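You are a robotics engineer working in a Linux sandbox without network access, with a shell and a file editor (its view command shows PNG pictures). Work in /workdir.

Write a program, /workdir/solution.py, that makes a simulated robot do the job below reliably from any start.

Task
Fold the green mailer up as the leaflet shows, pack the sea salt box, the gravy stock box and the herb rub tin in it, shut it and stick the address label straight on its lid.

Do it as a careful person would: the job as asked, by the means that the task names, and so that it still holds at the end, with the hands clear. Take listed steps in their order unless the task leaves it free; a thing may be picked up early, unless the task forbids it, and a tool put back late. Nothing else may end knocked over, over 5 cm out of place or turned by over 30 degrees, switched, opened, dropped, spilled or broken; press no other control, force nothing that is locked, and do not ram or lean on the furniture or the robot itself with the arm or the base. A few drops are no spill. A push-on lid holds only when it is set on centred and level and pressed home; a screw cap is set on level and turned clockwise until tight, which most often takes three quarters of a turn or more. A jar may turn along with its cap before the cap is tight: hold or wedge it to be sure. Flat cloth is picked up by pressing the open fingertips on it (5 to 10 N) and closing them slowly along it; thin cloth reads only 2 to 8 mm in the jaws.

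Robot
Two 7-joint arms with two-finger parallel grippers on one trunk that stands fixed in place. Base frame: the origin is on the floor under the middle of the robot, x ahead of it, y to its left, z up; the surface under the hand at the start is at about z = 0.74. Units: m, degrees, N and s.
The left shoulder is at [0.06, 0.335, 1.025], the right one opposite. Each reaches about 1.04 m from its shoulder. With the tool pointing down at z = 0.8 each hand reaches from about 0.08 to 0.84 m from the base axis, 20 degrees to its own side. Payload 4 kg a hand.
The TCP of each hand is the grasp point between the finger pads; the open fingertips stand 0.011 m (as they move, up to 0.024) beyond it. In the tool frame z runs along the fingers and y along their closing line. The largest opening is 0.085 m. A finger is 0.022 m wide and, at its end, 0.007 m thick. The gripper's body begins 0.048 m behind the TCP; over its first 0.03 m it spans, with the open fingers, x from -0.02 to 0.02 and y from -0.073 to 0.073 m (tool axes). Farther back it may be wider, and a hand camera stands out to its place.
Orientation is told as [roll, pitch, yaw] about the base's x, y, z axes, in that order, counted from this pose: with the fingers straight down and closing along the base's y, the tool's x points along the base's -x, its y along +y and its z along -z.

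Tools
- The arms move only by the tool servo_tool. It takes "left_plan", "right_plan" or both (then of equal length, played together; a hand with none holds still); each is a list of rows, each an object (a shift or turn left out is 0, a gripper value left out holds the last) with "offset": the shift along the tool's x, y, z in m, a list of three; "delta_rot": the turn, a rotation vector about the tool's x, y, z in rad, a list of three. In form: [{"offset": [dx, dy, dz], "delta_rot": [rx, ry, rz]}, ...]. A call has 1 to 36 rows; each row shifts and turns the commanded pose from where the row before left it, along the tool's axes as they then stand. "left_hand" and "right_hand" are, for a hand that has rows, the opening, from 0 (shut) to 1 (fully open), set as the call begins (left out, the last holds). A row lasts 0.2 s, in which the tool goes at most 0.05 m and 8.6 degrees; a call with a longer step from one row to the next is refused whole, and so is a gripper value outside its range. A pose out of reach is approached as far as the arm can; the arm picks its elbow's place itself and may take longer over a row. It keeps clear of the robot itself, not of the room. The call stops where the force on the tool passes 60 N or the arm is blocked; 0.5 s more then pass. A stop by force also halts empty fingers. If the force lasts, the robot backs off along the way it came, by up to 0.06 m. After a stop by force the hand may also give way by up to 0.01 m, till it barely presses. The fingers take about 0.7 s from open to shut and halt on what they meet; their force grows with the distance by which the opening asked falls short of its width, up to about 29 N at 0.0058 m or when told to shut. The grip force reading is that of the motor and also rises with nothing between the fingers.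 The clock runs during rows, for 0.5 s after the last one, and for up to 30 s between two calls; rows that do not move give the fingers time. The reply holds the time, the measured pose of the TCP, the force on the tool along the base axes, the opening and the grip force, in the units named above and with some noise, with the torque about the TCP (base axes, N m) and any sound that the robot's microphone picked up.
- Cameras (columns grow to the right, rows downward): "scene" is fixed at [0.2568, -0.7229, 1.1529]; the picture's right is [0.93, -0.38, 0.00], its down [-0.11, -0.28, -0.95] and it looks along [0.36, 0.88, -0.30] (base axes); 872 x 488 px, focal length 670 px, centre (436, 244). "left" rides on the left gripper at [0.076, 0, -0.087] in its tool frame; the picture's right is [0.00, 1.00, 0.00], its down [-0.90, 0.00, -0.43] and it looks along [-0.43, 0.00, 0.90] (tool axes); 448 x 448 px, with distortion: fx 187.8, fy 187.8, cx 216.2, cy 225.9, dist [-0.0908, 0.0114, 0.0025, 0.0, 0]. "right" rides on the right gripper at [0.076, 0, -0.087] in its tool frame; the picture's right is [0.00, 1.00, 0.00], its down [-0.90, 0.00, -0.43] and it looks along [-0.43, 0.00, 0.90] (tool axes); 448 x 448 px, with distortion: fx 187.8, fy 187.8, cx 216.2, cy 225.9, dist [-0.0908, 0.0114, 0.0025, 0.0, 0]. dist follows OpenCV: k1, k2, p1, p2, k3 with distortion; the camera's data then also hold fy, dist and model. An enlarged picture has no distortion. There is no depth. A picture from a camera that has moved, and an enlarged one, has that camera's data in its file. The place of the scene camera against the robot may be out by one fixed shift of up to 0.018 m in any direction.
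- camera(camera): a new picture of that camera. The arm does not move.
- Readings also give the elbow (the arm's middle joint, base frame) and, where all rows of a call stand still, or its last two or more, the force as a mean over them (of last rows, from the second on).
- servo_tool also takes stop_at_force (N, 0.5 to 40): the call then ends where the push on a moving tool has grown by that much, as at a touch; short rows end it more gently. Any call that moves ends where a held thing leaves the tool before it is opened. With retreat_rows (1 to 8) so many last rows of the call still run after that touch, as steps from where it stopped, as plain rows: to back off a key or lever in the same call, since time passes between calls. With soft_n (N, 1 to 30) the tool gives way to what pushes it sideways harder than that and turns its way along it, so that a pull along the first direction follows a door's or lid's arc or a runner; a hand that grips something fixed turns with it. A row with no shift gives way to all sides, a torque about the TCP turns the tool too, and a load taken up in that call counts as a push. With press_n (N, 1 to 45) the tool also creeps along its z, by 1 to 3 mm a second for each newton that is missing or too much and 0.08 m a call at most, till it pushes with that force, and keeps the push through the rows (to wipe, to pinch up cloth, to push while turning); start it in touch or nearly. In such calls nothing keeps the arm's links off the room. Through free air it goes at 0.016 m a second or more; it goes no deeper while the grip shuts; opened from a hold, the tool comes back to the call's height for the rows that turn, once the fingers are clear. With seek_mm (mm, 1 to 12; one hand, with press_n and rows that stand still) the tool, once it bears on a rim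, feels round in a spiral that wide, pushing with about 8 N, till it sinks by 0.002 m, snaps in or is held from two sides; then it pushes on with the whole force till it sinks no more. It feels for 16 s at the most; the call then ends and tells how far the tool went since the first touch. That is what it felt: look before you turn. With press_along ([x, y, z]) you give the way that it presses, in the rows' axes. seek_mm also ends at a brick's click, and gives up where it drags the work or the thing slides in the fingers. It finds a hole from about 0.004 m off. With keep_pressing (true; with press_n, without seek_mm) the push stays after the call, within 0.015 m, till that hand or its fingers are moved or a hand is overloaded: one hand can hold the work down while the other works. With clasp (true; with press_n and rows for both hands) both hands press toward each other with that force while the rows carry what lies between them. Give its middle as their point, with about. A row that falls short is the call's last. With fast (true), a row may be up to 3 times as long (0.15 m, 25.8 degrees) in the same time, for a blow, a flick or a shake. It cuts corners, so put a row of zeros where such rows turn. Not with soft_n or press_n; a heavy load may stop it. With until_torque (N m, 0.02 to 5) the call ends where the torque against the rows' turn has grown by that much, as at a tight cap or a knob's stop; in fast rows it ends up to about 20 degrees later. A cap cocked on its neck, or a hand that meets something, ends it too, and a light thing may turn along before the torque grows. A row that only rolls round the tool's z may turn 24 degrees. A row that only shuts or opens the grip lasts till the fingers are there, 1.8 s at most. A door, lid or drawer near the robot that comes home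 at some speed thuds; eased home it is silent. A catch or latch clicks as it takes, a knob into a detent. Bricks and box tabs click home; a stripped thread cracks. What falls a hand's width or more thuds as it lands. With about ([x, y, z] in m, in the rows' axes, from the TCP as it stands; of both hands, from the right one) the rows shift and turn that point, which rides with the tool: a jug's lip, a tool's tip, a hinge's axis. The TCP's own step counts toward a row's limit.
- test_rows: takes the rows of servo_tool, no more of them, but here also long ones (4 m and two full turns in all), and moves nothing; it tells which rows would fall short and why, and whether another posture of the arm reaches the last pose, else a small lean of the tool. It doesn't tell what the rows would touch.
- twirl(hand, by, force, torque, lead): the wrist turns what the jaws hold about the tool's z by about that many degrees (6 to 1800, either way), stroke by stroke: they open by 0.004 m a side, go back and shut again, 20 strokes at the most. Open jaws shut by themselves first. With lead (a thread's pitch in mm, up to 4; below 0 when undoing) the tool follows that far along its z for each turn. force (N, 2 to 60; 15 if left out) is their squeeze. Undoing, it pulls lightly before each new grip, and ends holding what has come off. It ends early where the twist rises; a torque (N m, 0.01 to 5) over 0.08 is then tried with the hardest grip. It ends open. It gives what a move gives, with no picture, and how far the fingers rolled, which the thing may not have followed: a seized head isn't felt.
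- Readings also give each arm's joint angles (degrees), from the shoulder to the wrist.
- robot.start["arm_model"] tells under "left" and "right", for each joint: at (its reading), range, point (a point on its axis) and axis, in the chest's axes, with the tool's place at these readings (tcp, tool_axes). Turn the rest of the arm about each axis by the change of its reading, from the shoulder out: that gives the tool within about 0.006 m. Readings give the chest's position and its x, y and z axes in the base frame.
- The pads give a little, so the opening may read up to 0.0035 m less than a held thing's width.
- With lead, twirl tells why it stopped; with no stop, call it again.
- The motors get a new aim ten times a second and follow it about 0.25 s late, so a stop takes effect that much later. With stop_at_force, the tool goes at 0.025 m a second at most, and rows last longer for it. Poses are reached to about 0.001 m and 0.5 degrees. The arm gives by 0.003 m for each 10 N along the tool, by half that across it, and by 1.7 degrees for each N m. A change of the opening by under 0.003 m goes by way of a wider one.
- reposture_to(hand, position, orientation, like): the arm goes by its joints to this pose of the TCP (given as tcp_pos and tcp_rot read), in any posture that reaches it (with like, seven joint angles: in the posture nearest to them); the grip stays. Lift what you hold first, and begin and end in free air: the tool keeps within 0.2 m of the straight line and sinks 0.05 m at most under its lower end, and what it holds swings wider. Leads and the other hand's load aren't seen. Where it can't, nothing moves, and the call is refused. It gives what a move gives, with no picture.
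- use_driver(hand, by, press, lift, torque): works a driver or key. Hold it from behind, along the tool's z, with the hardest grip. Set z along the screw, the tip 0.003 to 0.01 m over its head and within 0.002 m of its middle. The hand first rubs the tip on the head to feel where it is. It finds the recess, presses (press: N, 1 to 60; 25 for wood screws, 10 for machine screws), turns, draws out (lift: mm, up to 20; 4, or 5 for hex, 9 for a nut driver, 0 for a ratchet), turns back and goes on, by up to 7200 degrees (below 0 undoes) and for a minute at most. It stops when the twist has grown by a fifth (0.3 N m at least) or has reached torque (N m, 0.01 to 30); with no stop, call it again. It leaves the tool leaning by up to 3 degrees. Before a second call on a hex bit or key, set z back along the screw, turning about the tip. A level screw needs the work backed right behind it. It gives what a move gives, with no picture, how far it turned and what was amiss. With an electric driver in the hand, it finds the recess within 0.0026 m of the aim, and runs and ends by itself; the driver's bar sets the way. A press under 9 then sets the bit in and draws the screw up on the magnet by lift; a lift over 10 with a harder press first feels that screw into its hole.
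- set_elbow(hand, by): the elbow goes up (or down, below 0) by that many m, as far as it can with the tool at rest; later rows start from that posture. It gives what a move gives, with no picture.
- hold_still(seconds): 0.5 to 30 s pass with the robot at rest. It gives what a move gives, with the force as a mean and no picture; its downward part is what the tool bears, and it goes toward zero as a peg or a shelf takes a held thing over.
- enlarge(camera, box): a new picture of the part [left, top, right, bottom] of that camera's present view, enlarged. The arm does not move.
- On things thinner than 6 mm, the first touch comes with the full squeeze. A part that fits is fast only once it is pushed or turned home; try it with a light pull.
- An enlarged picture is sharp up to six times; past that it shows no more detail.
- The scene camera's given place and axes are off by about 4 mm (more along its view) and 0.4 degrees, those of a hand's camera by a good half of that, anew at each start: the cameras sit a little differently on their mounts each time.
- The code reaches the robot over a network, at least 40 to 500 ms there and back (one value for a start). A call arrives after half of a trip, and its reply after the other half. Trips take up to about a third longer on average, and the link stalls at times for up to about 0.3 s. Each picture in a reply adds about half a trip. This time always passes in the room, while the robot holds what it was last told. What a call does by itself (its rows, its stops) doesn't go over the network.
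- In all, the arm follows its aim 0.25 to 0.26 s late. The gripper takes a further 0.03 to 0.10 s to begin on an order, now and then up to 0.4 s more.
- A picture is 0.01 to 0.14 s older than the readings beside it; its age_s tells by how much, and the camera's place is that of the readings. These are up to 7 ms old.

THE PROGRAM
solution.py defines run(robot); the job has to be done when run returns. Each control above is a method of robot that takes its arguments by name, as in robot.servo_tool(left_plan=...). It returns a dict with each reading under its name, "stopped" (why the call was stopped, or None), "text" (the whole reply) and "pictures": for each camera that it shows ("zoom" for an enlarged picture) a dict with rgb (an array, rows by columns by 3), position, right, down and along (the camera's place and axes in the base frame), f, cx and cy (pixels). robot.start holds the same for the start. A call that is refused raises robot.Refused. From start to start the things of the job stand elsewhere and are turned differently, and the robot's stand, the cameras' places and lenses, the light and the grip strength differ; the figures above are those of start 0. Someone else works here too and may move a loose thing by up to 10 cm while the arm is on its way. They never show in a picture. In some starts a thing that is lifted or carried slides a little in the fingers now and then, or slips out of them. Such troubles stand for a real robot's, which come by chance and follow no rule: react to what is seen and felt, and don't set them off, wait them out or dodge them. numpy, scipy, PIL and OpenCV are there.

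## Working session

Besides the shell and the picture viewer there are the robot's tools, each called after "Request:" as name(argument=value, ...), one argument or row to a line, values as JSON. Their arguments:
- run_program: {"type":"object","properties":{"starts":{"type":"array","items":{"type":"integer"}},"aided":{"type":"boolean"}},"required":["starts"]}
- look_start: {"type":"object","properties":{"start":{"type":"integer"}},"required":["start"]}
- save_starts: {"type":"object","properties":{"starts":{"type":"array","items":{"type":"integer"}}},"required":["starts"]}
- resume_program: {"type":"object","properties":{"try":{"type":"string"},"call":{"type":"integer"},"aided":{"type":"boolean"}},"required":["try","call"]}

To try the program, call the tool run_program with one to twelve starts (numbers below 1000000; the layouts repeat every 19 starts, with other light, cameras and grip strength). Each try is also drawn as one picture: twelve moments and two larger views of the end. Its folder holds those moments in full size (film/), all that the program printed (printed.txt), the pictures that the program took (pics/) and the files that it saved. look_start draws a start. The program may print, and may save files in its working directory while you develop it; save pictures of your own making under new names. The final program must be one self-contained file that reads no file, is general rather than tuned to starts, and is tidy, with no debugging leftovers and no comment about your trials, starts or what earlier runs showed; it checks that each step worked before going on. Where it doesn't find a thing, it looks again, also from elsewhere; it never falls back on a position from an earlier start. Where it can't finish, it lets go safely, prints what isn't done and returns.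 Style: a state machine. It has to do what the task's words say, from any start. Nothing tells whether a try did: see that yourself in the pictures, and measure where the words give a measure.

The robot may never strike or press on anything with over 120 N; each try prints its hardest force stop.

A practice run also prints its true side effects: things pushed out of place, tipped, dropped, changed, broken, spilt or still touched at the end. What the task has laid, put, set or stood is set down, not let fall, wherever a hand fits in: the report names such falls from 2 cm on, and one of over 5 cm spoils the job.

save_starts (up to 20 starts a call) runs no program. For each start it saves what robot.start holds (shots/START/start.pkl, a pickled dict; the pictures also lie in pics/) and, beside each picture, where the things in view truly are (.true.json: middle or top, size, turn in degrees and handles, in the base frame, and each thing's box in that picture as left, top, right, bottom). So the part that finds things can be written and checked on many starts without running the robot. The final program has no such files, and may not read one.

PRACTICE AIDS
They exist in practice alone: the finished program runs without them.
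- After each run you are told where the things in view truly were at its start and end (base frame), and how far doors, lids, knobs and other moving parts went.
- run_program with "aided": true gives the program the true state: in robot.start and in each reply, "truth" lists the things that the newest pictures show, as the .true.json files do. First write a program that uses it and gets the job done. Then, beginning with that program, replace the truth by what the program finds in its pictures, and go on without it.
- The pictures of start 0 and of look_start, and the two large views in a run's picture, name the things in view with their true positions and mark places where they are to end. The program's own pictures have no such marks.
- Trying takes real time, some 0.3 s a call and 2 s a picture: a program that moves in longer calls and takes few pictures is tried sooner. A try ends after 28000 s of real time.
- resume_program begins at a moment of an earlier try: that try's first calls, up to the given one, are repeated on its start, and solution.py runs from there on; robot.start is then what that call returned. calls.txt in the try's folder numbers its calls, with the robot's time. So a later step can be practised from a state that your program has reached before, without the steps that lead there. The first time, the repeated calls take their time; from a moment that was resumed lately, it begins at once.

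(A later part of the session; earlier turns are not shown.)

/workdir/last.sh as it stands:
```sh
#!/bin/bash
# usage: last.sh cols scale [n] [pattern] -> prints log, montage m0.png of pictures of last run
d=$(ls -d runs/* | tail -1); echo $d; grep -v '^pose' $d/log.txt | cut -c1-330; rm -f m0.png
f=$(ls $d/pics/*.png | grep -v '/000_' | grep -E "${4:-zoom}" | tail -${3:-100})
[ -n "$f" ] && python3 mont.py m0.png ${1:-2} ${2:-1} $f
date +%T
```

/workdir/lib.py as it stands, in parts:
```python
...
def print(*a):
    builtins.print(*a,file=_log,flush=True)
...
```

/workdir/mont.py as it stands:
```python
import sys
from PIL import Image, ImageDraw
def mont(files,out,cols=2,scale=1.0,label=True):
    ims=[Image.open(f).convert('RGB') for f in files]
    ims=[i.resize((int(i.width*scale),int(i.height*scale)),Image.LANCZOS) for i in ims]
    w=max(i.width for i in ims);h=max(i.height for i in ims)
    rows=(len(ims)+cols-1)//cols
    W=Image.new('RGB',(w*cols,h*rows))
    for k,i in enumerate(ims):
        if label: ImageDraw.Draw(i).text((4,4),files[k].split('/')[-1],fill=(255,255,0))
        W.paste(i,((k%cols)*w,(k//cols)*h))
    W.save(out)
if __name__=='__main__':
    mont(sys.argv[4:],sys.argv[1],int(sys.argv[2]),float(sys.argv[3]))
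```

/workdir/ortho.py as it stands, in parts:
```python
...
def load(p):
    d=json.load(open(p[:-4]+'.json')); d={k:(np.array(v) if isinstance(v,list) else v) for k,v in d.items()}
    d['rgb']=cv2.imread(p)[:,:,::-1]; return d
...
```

```bash
cd /workdir && ./last.sh 2 1
```

```text
runs/042_start4
holding #8 t163 l[-239,-20,122] F[-0.2,0.4,-0.2] o81 r[57,-59,47] F[4.1,-1.2,14.1] o3 box[0,0,2] y0 t0 B=77 F=90 lfe=-17 rbe=85 rfe=86
pushed #13 t173 l[-53,39,19] F[-3.6,-1.4,3.4] o0 box[0,2,2] y-1 t0 B=72 F=90 lbe=159 rbe=85 rfe=86
folded #16 t177 l[-190,17,67] F[0.5,-0.7,-0.6] o0 box[-1,1,2] y0 t0 B~72 F=90 lbe=83 lfe=-10 rbe=85 rfe=86
pushed #19 t184 l[-56,-41,17] F[-1.1,0.9,-0.1] o0 box[-1,0,2] y0 t0 B=72 F=90 lbe=83 lfe=171 rbe=85 rfe=86
folded #22 t188 l[-190,-21,68] F[0.1,0.7,-0.1] o0 box[-1,1,1] y0 t0 B=72 F=90 lbe=83 lfe=89 rbe=85 rfe=86
back #26 t196 l[-114,53,149] F[-0.2,0.8,0.5] o0 box[0,-1,2] y0 t0 B=92 F=90 L=3 lbe=83 lfe~89 rbe=85 rfe=86 lw=3
pushed 0.0040 #32 t204 l[-263,-14,0] F[-5.0,1.1,1.0] o25 r[57,-60,46] F[2.6,-0.9,9.9] o3 box[0,-1,1] y0 t0 B=88 F=90 lbe~83 lfe~89 rbe=85 rfe=86 lw~3
handed #34 t209 l[-258,-16,11] F[-2.9,-0.4,0.8] o25 r[58,-59,46] F[3.1,-1.2,12.0] o3 box[2,0,2] y0 t0 B=87 F=90 lbe~83 lfe~89 rbe=85 rfe=86 lo=4 lt=5 li=4 lw~3
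raised #36 t214 l[-87,-17,135] F[-1.9,0.4,-0.5] o25 box[2,0,2] y0 t0 B~87 F=90 lbe=90 lfe=90 rbe=85 rfe=86 lo=90 lt=12 li=10
creased #38 t218 l[-66,-17,58] F[2.7,0.8,4.7] o25 box[2,0,1] y0 t0 B=85 F=90 lbe=90 lfe=90 rbe=85 rfe=86 lo=90 lt=95 li=54
released #40 t221 l[-226,-16,130] F[0.2,1.0,0.0] o28 box[0,0,1] y0 t0 B=85 F=90 lbe~90 lfe~89 rbe=85 rfe=86 lo~90 lt=49 li=25
up #44 t228 l[-80,-4,79] F[-1.4,-0.4,1.1] o55 box[0,0,2] y0 t0 B~85 F=90 lbe=89 lfe=89 rbe=85 rfe=86 lo=88 lt=49 li=25
0.056 #46 t229 l[-75,-5,68] F[-0.6,-0.1,0.5] o55 box[0,0,1] y0 t0 B=84 F=90 lbe=89 lfe=89 rbe=85 rfe=86 lo=88 lt=63 li=29
0.05 #48 t231 l[-78,-5,55] F[-0.6,-0.8,0.7] o45 box[0,0,1] y0 t0 B=84 F=90 lbe=89 lfe=90 rbe=85 rfe=86 lo=89 lt=79 li=38
0.044 #50 t232 l[-82,-5,47] F[0.6,0.2,1.9] o36 box[0,0,1] y0 t0 B=84 F=90 lbe=90 lfe=90 rbe=85 rfe=86 lo=90 lt=88 li=49
0.028 #52 t234 l[-87,-5,30] F[1.4,0.5,1.5] o26 box[0,-1,1] y0 t0 B=84 F=90 lbe=90 lfe=90 rbe=85 rfe=86 lo=90 lt=92 li=68
squeezed #54 t236 l[-95,-4,31] F[-2.2,-1.3,7.0] o9 box[0,-1,1] y0 t0 B=84 F=90 lbe=90 lfe=90 rbe=85 rfe=86 lo=90 lt=70 li=110
rock0 #56 t237 l[-95,-4,31] F[2.4,-1.4,2.8] o9 box[0,-1,1] y0 t0 B=84 F=90 lbe=90 lfe=90 rbe=85 rfe=86 lo=90 lt=70 li=110
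   >> 57 heard: click, click
rock-9 #58 t238 l[-96,-3,32] F[-4.9,-1.5,5.6] o13 box[0,0,2] y0 t1 B=84 F=90 lbe=90 lfe=90 rbe=85 rfe=86 lo=90 lt=82 li=98
done #62 t243 l[-94,-3,101] F[0.2,-0.2,0.5] o30 box[0,-1,2] y0 t0 B~84 F=90 lbe=90 lfe=90 rbe=85 rfe=86 lo=90 lt=72 li=107
holding #73 t265 l[-52,-59,46] F[-4.1,-3.6,18.6] o3 r[245,-18,111] F[0.0,0.4,0.5] o33 box[0,0,1] y0 t0 B=84 F=90 lbe=90 lfe=90 rbe~85 rfe~86 lo=90 lt=72 li=107
pushed 0.0040 #78 t276 l[-52,-58,46] F[-1.9,-2.5,16.4] o3 r[264,-11,0] F[5.5,-0.7,2.7] o25 box[1,0,2] y0 t0 B=84 F=91 lbe=90 lfe=90 rbe~85 rfe~86 lo=90 lt=72 li=107
handed #80 t281 l[-52,-58,46] F[-3.6,-1.0,12.5] o3 r[259,-14,10] F[3.5,-0.0,0.7] o25 box[0,1,2] y1 t0 B=84 F=91 lbe=90 lfe=90 rbe~85 rfe~86 lo=90 lt=72 li=107 ro=4 rt=6 ri=6
raised #82 t286 r[87,-14,131] F[0.4,-0.7,0.4] o25 box[0,1,2] y0 t0 B~84 F=91 lbe=90 lfe=90 rbe~85 rfe=90 lo=90 lt=72 li=107 ro=90 rt=13 ri=12
creased #84 t290 r[68,-14,58] F[-2.9,0.4,7.7] o25 box[0,1,1] y0 t0 B~84 F=90 lbe~90 lfe=90 rbe=90 rfe=90 lo=90 lt=72 li=107 ro=90 rt=94 ri=56
released #86 t293 r[229,-12,126] F[-1.0,0.6,-0.4] o28 box[1,1,2] y0 t0 B=85 F=90 lbe=90 lfe=90 rbe~90 rfe~90 lo=90 lt=72 li=107 ro~90 rt=48 ri=26
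up #91 t304 r[81,-4,78] F[0.2,-0.5,-0.6] o55 box[0,1,2] y0 t0 B~85 F=90 lbe~90 lfe=90 rbe=89 rfe=89 lo=90 lt=72 li=107 ro=87 rt=49 ri=26
0.056 #93 t306 r[76,-3,65] F[1.4,0.6,1.5] o55 box[0,1,2] y0 t0 B~85 F=90 lbe~90 lfe=90 rbe=89 rfe=89 lo=90 lt=72 li=107 ro=87 rt=65 ri=32
0.05 #95 t307 r[80,-3,53] F[-0.1,-0.7,0.9] o45 box[0,1,2] y0 t0 B~85 F=90 lbe~90 lfe=90 rbe=89 rfe=89 lo=90 lt=72 li=107 ro=87 rt=81 ri=38
0.044 #97 t309 r[84,-2,44] F[-0.0,1.5,0.7] o35 box[0,1,2] y0 t0 B~85 F=90 lbe~90 lfe=90 rbe=89 rfe=90 lo=90 lt=72 li=107 ro=89 rt=93 ri=47
0.028 #99 t310 r[89,-3,28] F[-0.5,0.6,0.9] o27 box[0,1,1] y0 t0 B~85 F=90 lbe=90 lfe=90 rbe=90 rfe=90 lo=90 lt=72 li=107 ro=89 rt=94 ri=67
squeezed #101 t312 r[96,-3,30] F[2.4,-2.7,5.6] o9 box[1,1,1] y0 t0 B~85 F=90 lbe=90 lfe=90 rbe=90 rfe=90 lo=90 lt=72 li=107 ro=90 rt=69 ri=111
rock0 #103 t313 r[96,-3,30] F[-1.2,-0.9,6.7] o9 box[1,1,1] y0 t0 B~85 F=90 lbe=90 lfe=90 rbe=90 rfe=90 lo=90 lt=72 li=107 ro=90 rt=69 ri=111
   >> 104 heard: click, click
rock-9 #105 t315 r[97,-2,29] F[2.5,-1.2,6.1] o13 box[0,1,2] y0 t0 B~85 F=90 lbe=90 lfe=90 rbe=90 rfe=90 lo=90 lt=72 li=107 ro=90 rt=83 ri=98
done #109 t319 r[95,-4,99] F[1.0,-0.5,-0.4] o30 box[1,1,2] y0 t0 B~85 F=90 lbe~90 lfe=90 rbe=90 rfe=90 lo=90 lt=72 li=107 ro=90 rt=81 ri=98
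end #114 t327 l[-238,-19,110] F[0.5,-0.9,-0.2] o33 r[242,-17,112] F[-0.3,-0.1,0.0] o33 box[1,1,1] y0 t0 B~85 F~90 lbe~90 lfe=90 rbe~90 rfe=90 lo=90 lt=72 li=107 ro=90 rt=81 ri=98
18:38:56
```

View /workdir/m0.png

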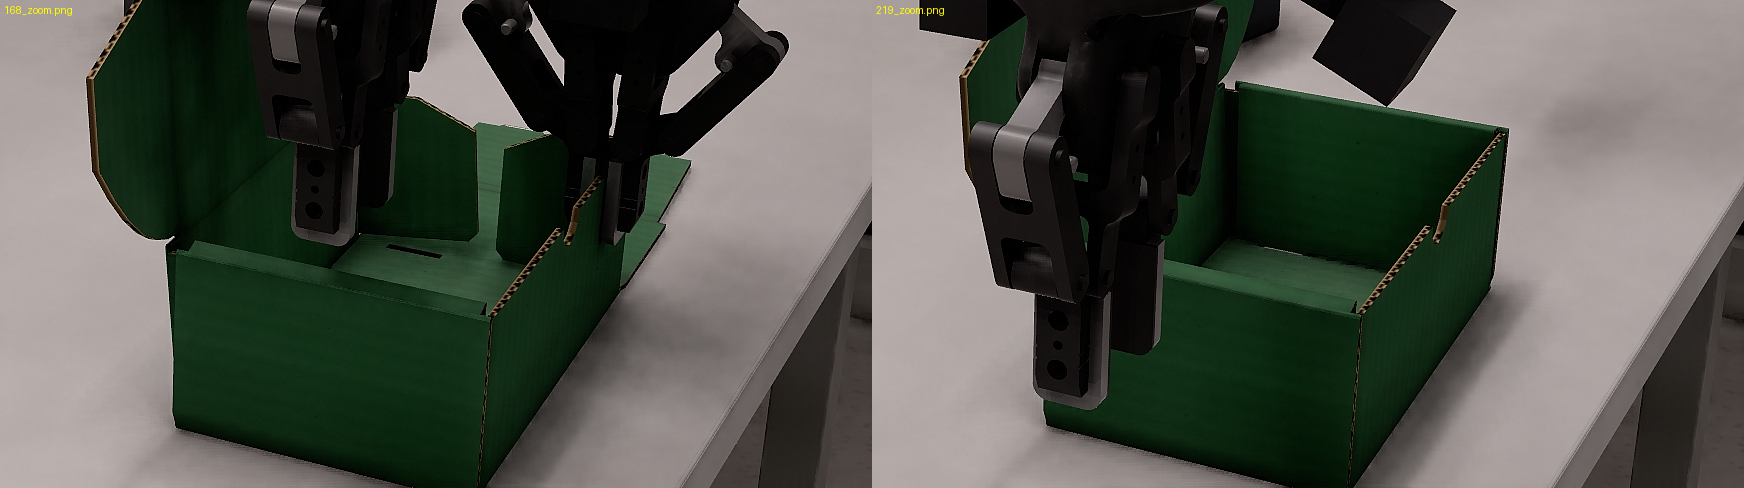

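```bash
cd /workdir
python3 - <<'E'
import pickle,numpy as np
np.set_printoptions(precision=3,suppress=True,linewidth=200)
s=pickle.load(open('/workdir/shots/4/start.pkl','rb'))
for h in ('left','right'):
    m=s['arm_model'][h];print(h,type(m),m.keys() if isinstance(m,dict) else '')
    for k,v in m.items():
        if isinstance(v,list) and isinstance(v[0],dict):
            for j in v: print('  ',j)
        else: print('  ',k,v)
E
tail -3 runs/042_start4/calls.txt
```

```text
left <class 'dict'> dict_keys(['at', 'range', 'point', 'axis', 'slides', 'tcp', 'tool_axes'])
   at [44.67, 19.36, 70.61, 92.89, -18.46, 80.9, -152.11]
   range [[-175.0, 175.0], [-126.0, 126.0], [-175.0, 175.0], [2.0, 145.0], [-175.0, 175.0], [-117.0, 117.0], [-175.0, 175.0]]
   point [[0.06, 0.33, -0.1284], [0.0638, 0.3338, 0.0], [0.1178, 0.2893, 0.1985], [0.17, 0.2348, 0.395], [0.3545, 0.3255, 0.3602], [0.447, 0.3743, 0.3435], [0.4472, 0.3742, 0.176]]
   axis [[0.0, 0.0, -1.0], [0.7031, 0.7111, 0.0], [0.2357, -0.233, 0.9435], [-0.3994, 0.8618, 0.3126], [0.873, 0.4617, -0.1575], [-0.4675, 0.884, -0.0001], [0.0007, 0.0003, -1.0]]
   slides [False, False, False, False, False, False, False]
   tcp [0.4473, 0.3742, 0.034]
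   tool_axes [[-1.0, 0.0003, -0.0007], [0.0003, 1.0, 0.0003], [0.0007, 0.0003, -1.0]]
right <class 'dict'> dict_keys(['at', 'range', 'point', 'axis', 'slides', 'tcp', 'tool_axes'])
   at [-1.43, 30.33, -37.02, 75.54, 17.98, 79.92, 145.11]
   range [[-175.0, 175.0], [-126.0, 126.0], [-175.0, 175.0], [2.0, 145.0], [-175.0, 175.0], [-117.0, 117.0], [-175.0, 175.0]]
   point [[0.06, -0.33, -0.1284], [0.0599, -0.3354, 0.0], [0.1659, -0.3444, 0.1816], [0.2689, -0.3419, 0.3651], [0.4341, -0.2194, 0.3306], [0.5196, -0.1596, 0.312], [0.5195, -0.1594, 0.1446]]
   axis [[0.0, 0.0, 1.0], [0.025, 0.9997, 0.0], [-0.5048, 0.0126, -0.8631], [-0.4995, 0.8112, 0.304], [-0.8077, -0.563, 0.175], [-0.5718, 0.8204, 0.0001], [0.0001, 0.0, 1.0]]
   slides [False, False, False, False, False, False, False]
   tcp [0.5194, -0.1594, 0.0025]
   tool_axes [[-1.0, 0.0002, 0.0001], [0.0002, 1.0, 0.0], [-0.0001, 0.0, -1.0]]
190 327.4 s servo_tool
191 327.5 s enlarge
192 327.6 s camera
```

```bash
cd /workdir
python3 - <<'E'
import json,glob,numpy as np
for n in range(19):
    T={}
    for f in glob.glob(f'shots/{n}/pics/*.true.json'):
        for t in json.load(open(f))['things']: T[t['name']]=t
    o=[]
    G=[T.get(k) for k in ('sea salt box','gravy stock box','herb rub tin')]
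    for t in G:
        if not t: o.append('none');continue
        c=np.array(t['centre']);d=np.hypot(c[0]-.06,c[1]-.335);az=np.degrees(np.arctan2(c[1]-.335,c[0]-.06))
        o.append(f"({c[0]:.2f},{c[1]:.2f}) d{d:.2f} rel{(t['yaw']-az+90)%180-90:4.0f} {tuple(int(x*1000) for x in t['size'])}")
    dm=min(np.linalg.norm(np.array(a['centre'])-b['centre']) for i,a in enumerate(G) for b in G[:i] if a and b)
    m=T['green mailer'];f=T.get('label feeder');l=T.get('address label')
    print(n,' | '.join(o),f'min{dm:.2f}',f"M({m['centre'][0]:.2f},{m['centre'][1]:.2f},{m['yaw']:.0f})",l and f"L({l['centre'][0]:.2f},{l['centre'][1]:.2f},{l['yaw']:.0f})")
E
```

```text
0 (0.48,0.57) d0.49 rel  61 (70, 46, 18) | (0.61,0.46) d0.57 rel   3 (75, 40, 17) | (0.52,0.41) d0.47 rel  67 (52, 52, 18) min0.10 M(0.47,0.12,-81) L(0.69,-0.25,-96)
1 (0.58,0.27) d0.52 rel -75 (70, 46, 18) | (0.56,0.39) d0.50 rel  66 (75, 40, 17) | (0.88,0.31) d0.82 rel  20 (52, 52, 18) min0.11 M(0.57,0.03,-122) L(0.60,-0.37,-56)
2 (0.39,0.42) d0.34 rel   1 (70, 46, 18) | (0.49,0.38) d0.44 rel -39 (75, 40, 17) | (0.62,0.33) d0.56 rel -29 (52, 52, 18) min0.11 M(0.39,0.05,-69) L(0.64,-0.26,-84)
3 (0.39,0.29) d0.33 rel -79 (70, 46, 18) | (0.49,0.37) d0.43 rel -11 (75, 40, 17) | (0.39,0.44) d0.34 rel   4 (52, 52, 18) min0.12 M(0.53,0.03,-89) L(0.59,-0.29,-96)
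4 (0.46,0.33) d0.40 rel -66 (70, 46, 18) | (0.58,0.32) d0.52 rel  20 (75, 40, 17) | (0.68,0.42) d0.62 rel  -4 (52, 52, 18) min0.13 M(0.52,0.01,-88) L(0.63,-0.32,-104)
5 (0.41,0.52) d0.39 rel  54 (70, 46, 18) | (0.42,0.41) d0.37 rel  83 (75, 40, 17) | (0.54,0.44) d0.49 rel  24 (52, 52, 18) min0.11 M(0.58,0.11,117) L(0.49,-0.28,-63)
6 (0.47,0.30) d0.41 rel -55 (70, 46, 18) | (0.80,0.33) d0.74 rel  30 (75, 40, 17) | (0.72,0.21) d0.68 rel  25 (52, 52, 18) min0.14 M(0.52,0.02,-107) L(0.48,-0.44,-88)
7 (0.46,0.41) d0.41 rel   4 (70, 46, 18) | (0.75,0.37) d0.69 rel  15 (75, 40, 17) | (0.60,0.28) d0.54 rel  64 (52, 52, 18) min0.18 M(0.54,0.07,154) L(0.53,-0.34,-71)
8 (0.47,0.45) d0.43 rel   2 (70, 46, 18) | (0.64,0.39) d0.58 rel -67 (75, 40, 17) | (0.75,0.40) d0.69 rel -65 (52, 52, 18) min0.11 M(0.54,0.12,-84) L(0.74,-0.18,-54)
9 (0.43,0.30) d0.37 rel  72 (70, 46, 18) | (0.42,0.40) d0.37 rel -85 (75, 40, 17) | (0.57,0.43) d0.52 rel  25 (52, 52, 18) min0.10 M(0.53,0.02,-128) L(0.47,-0.34,-102)
10 (0.60,0.39) d0.54 rel  10 (70, 46, 18) | (0.68,0.23) d0.63 rel -28 (75, 40, 17) | (0.44,0.38) d0.38 rel  54 (52, 52, 18) min0.16 M(0.43,0.09,-123) L(0.50,-0.38,-67)
11 (0.47,0.34) d0.41 rel -30 (70, 46, 18) | (0.68,0.33) d0.62 rel  54 (75, 40, 17) | (0.63,0.22) d0.58 rel -26 (52, 52, 18) min0.12 M(0.47,-0.04,-71) L(0.65,-0.32,-121)
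12 (0.53,0.36) d0.47 rel -26 (70, 46, 18) | (0.67,0.41) d0.61 rel  55 (75, 40, 17) | (0.41,0.48) d0.37 rel -49 (52, 52, 18) min0.15 M(0.53,0.04,-48) L(0.57,-0.27,-95)
13 (0.60,0.41) d0.55 rel -25 (70, 46, 18) | (0.61,0.31) d0.55 rel -85 (75, 40, 17) | (0.51,0.48) d0.47 rel  69 (52, 52, 18) min0.10 M(0.42,0.16,-104) L(0.60,-0.21,-67)
14 (0.41,0.44) d0.37 rel -61 (70, 46, 18) | (0.71,0.32) d0.65 rel  11 (75, 40, 17) | (0.63,0.39) d0.58 rel  87 (52, 52, 18) min0.11 M(0.44,0.09,-84) L(0.58,-0.27,-85)
15 (0.47,0.45) d0.42 rel  19 (70, 46, 18) | (0.61,0.32) d0.56 rel  23 (75, 40, 17) | (0.77,0.38) d0.71 rel  66 (52, 52, 18) min0.16 M(0.49,0.06,-78) L(0.65,-0.32,-107)
16 (0.38,0.23) d0.33 rel  -3 (70, 46, 18) | (0.69,0.36) d0.63 rel  55 (75, 40, 17) | (0.57,0.44) d0.52 rel  83 (52, 52, 18) min0.14 M(0.52,0.01,-94) L(0.55,-0.33,-123)
17 (0.46,0.33) d0.40 rel  32 (70, 46, 18) | (0.62,0.18) d0.58 rel  -4 (75, 40, 17) | (0.69,0.29) d0.63 rel  25 (52, 52, 18) min0.13 M(0.43,-0.03,-106) L(0.59,-0.46,-80)
18 (0.59,0.31) d0.53 rel -71 (70, 46, 18) | (0.35,0.34) d0.30 rel -10 (75, 40, 17) | (0.44,0.45) d0.40 rel  88 (52, 52, 18) min0.14 M(0.43,0.03,-79) L(0.55,-0.37,-98)
```

```bash
cd /workdir && ls && cat src/a_head.py src/b_arms.py src/c_box.py
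```

```text
__pycache__
build.py
dev.py
exp.py
geo0.py
last.sh
lay.py
lib.py
m0.png
m1.png
mont.py
ortho.py
pics
runs
shots
solution.py
src
start0
"""Fold the green mailer, pack the three goods in it, shut it and label it.

Lengths are in m and angles in degrees. The mailer's own frame has its origin on the table
under the middle of its floor, u to its right, v toward its lid and w up.
"""
import re
from collections import namedtuple

import cv2
import numpy as np
from scipy.spatial.transform import Rotation

HANDS = ("left", "right")
OTHER = {"left": "right", "right": "left"}
SIDE = {"left": -1, "right": 1}


class Trouble(Exception):
    """A step did not work."""


def vec(*values):
    return np.array(values, float)


def cos(angle):
    return np.cos(np.radians(angle))


def sin(angle):
    return np.sin(np.radians(angle))


def turn(axis, angle):
    """The rotation matrix for a turn about a unit axis."""
    return Rotation.from_rotvec(np.radians(angle) * np.asarray(axis, float)).as_matrix()


def turn_z(angle):
    return np.array([[cos(angle), -sin(angle), 0], [sin(angle), cos(angle), 0], [0, 0, 1]])


def wrap(angle, period=360):
    return (angle + period / 2) % period - period / 2


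def sweep(first, last, step):
    """Even steps from first to last, both included."""
    return np.linspace(first, last, max(1, int(np.ceil(abs(last - first) / step))) + 1)


# ---------------------------------------------------------------------------- the arms

FULL_OPENING = 0.085
PAD_HALF_WIDTH = 0.011
PAD_THICKNESS = 0.0065
FINGERS_DOWN = np.diag([-1.0, 1.0, -1.0])
MAX_YAW = 25        # the wrists turn through the 360 degrees below this
SHOULDER = {"left": vec(0.06, 0.335, 1.025), "right": vec(0.06, -0.335, 1.025)}
WRIST_TO_TCP = 0.3095
WRIST_REACH = 0.25, 0.71

# The tool's point `tip` is to be at `point`, with the hand turned by `yaw` about the vertical
# and its wrist leaning toward the level vector `lean`, by that many degrees.
Aim = namedtuple("Aim", "point yaw lean tip")


def finger_reach(opening):
    """How far the fingertips stand beyond the TCP."""
    return np.sqrt(0.05715 ** 2 - (opening / 2 - 0.0054) ** 2) - 0.0329


def fingertips(opening=0.0, x=0.0, y=0.0):
    return vec(x, y, finger_reach(opening))


def lean_matrix(lean):
    return Rotation.from_rotvec(np.radians([-lean[1], lean[0], 0])).as_matrix()


def pose_of(aim):
    axes = lean_matrix(aim.lean) @ turn_z(aim.yaw) @ FINGERS_DOWN
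    return aim.point - axes @ aim.tip, axes


def within_reach(hand, aim):
    """The aim, with the wrist leaned where it would be too far from its shoulder or too near."""
    for _ in range(12):
        place, axes = pose_of(aim)
        back = SHOULDER[hand] - (place - WRIST_TO_TCP * axes[:, 2])
        excess = np.linalg.norm(back) - np.clip(np.linalg.norm(back), *WRIST_REACH)
        if abs(excess) < 1e-5:
            break
        aim = aim._replace(lean=aim.lean + back[:2] / np.linalg.norm(back[:2]) * np.clip(160 * excess, -8, 8))
    return aim


def wrist_yaw(yaw):
    return MAX_YAW - (MAX_YAW - yaw) % 360


def aim_of(pose, tip):
    place, axes = pose
    up = -axes[:, 2]
    level = np.hypot(up[0], up[1])
    lean = up[:2] * np.degrees(np.arctan2(level, up[2])) / max(level, 1e-9)
    spin = lean_matrix(lean).T @ axes @ FINGERS_DOWN
    return Aim(place + axes @ tip, wrist_yaw(np.degrees(np.arctan2(spin[1, 0], spin[0, 0]))), lean, tip)


def blend(first, last, share):
    return Aim(*(a + (b - a) * share for a, b in zip(first, last)))


def gap_between(first, last):
    """The distance and the angle between two poses."""
    angle = np.degrees(Rotation.from_matrix(first[1].T @ last[1]).magnitude())
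    return np.linalg.norm(last[0] - first[0]), angle


class Arms:
    """Moves the hands through absolute aims and keeps the newest readings."""

    def __init__(self, robot):
        self.robot = robot
        self.reading = robot.start
        self.commanded = {hand: self.pose(hand) for hand in HANDS}
        self.sounds = []

    def pose(self, hand):
        angles = self.reading[hand + "_tcp_rot"]
        axes = Rotation.from_euler("xyz", angles, degrees=True).as_matrix() @ FINGERS_DOWN
        return vec(*self.reading[hand + "_tcp_pos"]), axes

    def force(self, hand):
        return vec(*self.reading[hand + "_wrist_force"])

    def opening(self, hand):
        return self.reading[hand + "_opening"]

    def tip(self, hand, tip=None):
        """Where a point of the tool is; by default the middle of the fingertips."""
        place, axes = self.pose(hand)
        return place + axes @ (fingertips(self.opening(hand)) if tip is None else tip)

    def aim(self, hand, tip=None):
        """The hand's present aim."""
        return aim_of(self.commanded[hand], fingertips(self.opening(hand)) if tip is None else tip)

    def move(self, paths, grips=None, step=0.04, **options):
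        """Take each hand through its list of aims; tells whether a touch ended the move."""
        rows = self._rows(paths, step)
        left_over = len(next(iter(rows.values())))
        while left_over:
            part = {hand: poses[-left_over:][:36] for hand, poses in rows.items()}
            done, touched = self._send(part, grips or {}, options)
            if touched:
                return True
            left_over -= done
        return False

    def go(self, hand, *aims, grip=None, **options):
        return self.move({hand: aims}, None if grip is None else {hand: grip}, **options)

    def stay(self, hand, rows=3, grip=None, **options):
        """Rows that stand still: time for the fingers, and a mean force."""
        return self.go(hand, *[self.aim(hand)] * rows, grip=grip, **options)

    def shift(self, hand, by, **options):
        aim = self.aim(hand)
        return self.go(hand, aim._replace(point=aim.point + by), **options)

    def settle(self, hand):
        """In free air, take up the steady part of the arm's error."""
        place, axes = self.commanded[hand]
        self.commanded[hand] = place + 0.7 * (self.pose(hand)[0] - place), axes

    def press(self, hand, force, along=(0, 0, -1), rows=5, keep=True):
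        """Creep until the hand pushes with that force, and keep pushing."""
        along = (self.commanded[hand][1].T @ vec(*along)).tolist()
        self.stay(hand, rows, press_n=force, press_along=along, **({"keep_pressing": True} if keep else {}))

    def _rows(self, paths, step):
        """The pose after each row. Hands with equally many aims pass them together."""
        legs = {}
        for hand, aims in paths.items():
            last = self.aim(hand, aims[0].tip)
            if abs(last.yaw - aims[0].yaw) > 350:
                last = last._replace(yaw=aims[0].yaw + wrap(last.yaw - aims[0].yaw))
            legs[hand] = []
            for aim in aims:
                aim = within_reach(hand, aim)
                probes = [pose_of(blend(last, aim, share)) for share in np.linspace(0, 1, 7)]
                length, angle = 6 * np.max([gap_between(*pair) for pair in zip(probes, probes[1:])], 0)
                legs[hand].append((last, aim, max(1, int(np.ceil(max(length / step, angle / 8))))))
                last = aim
        if len({len(leg) for leg in legs.values()}) == 1:
            counts = np.max([[count for _, _, count in leg] for leg in legs.values()], 0)
            legs = {hand: [(a, b, n) for (a, b, _), n in zip(leg, counts)] for hand, leg in legs.items()}
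        rows = {hand: [pose_of(blend(a, b, k / n)) for a, b, n in leg for k in range(1, n + 1)]
                for hand, leg in legs.items()}
        longest = max(map(len, rows.values()))
        return {hand: poses + poses[-1:] * (longest - len(poses)) for hand, poses in rows.items()}

    def _send(self, rows, grips, options):
        """One call; tells how many rows are done and whether a touch ended it."""
        call = dict(options)
        for hand, poses in rows.items():
            place, axes = self.commanded[hand]
            call[hand + "_plan"] = plan = []
            for next_place, next_axes in poses:
                offset = axes.T @ (next_place - place)
                spin = Rotation.from_matrix(axes.T @ next_axes).as_rotvec()
                offset *= min(1, 0.0499 / max(np.linalg.norm(offset), 1e-9))
                spin *= min(1, 0.1495 / max(np.linalg.norm(spin), 1e-9))
                plan.append({"offset": offset.round(6).tolist(), "delta_rot": spin.round(6).tolist()})
                place, axes = place + axes @ offset, axes @ Rotation.from_rotvec(spin).as_matrix()
            self.commanded[hand] = place, axes
            if hand in grips:
                call[hand + "_hand"] = float(np.clip(grips[hand] / FULL_OPENING, 0, 1))
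        self.reading = self.robot.servo_tool(**call)
        stopped = self.reading["stopped"] or ""
        self.sounds += re.findall("click|thud", self.reading["text"])
        short = "out of reach" in self.reading["text"]
        wanted = dict(self.commanded)
        for hand in HANDS if stopped else rows if short or "press_n" in options else ():
            self.commanded[hand] = self.pose(hand)
            distance, angle = gap_between(wanted[hand], self.commanded[hand])
            if short and not stopped and (distance > 0.012 or angle > 5):
                raise Trouble(f"the {hand} hand could not reach its aim")
        count = len(next(iter(rows.values())))
        if not stopped:
            return count, False
        touched = "as much as was asked" in stopped
        if not touched and "left the tool" not in stopped:
            raise Trouble("the arm was stopped: " + stopped)
        gaps = [[gap_between(pose, self.pose(hand)) for pose in poses] for hand, poses in rows.items()]
        done = int(np.argmin((np.array(gaps) @ [1, 0.002]).sum(0)))
        for hand in HANDS:
            # A stop also relaxes the hand that holds the work down.
            if hand not in rows and gap_between(wanted[hand], self.commanded[hand])[0] > 0.003:
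                self._send({hand: [wanted[hand]] * 2}, {}, {})
        return done, touched


# ---------------------------------------------------------------------------- the mailer

CARD = 0.003
HINGE_W = CARD / 2
HALF_LENGTH = 0.0983        # to the creases of the side walls
HALF_WIDTH = 0.059          # to the creases of the front and back walls
WALL = 0.073
EAR_HINGE, EAR = 0.095, 0.056
WALL_TOP, INNER_WALL, TAB = 0.0068, 0.072, 0.003
LID, TUCK = 0.115, 0.066
WING_HINGE, WING = 0.087, 0.066


class Frame:
    """A place on the table with a turn about the vertical."""

    def __init__(self, x, y, z, yaw):
        self.origin, self.yaw, self.axes = vec(x, y, z), yaw, turn_z(yaw)

    def to_base(self, point):
        return self.origin + np.asarray(point, float) @ self.axes.T

    def to_local(self, point):
        return (np.asarray(point, float) - self.origin) @ self.axes

    def aim(self, point, camera, lean=(0, 0), tip=None):
        """An aim in this frame; `camera` is the direction in which the hand's camera stands out."""
        return Aim(self.to_base(point), wrist_yaw(self.yaw + camera + 180), self.axes[:2, :2] @ vec(*lean),
                   fingertips() if tip is None else tip)


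TO_RIGHT, TO_BACK, TO_LEFT, TO_FRONT = 0, 90, 180, 270
OUTWARD = {"left": TO_LEFT, "right": TO_RIGHT}
```

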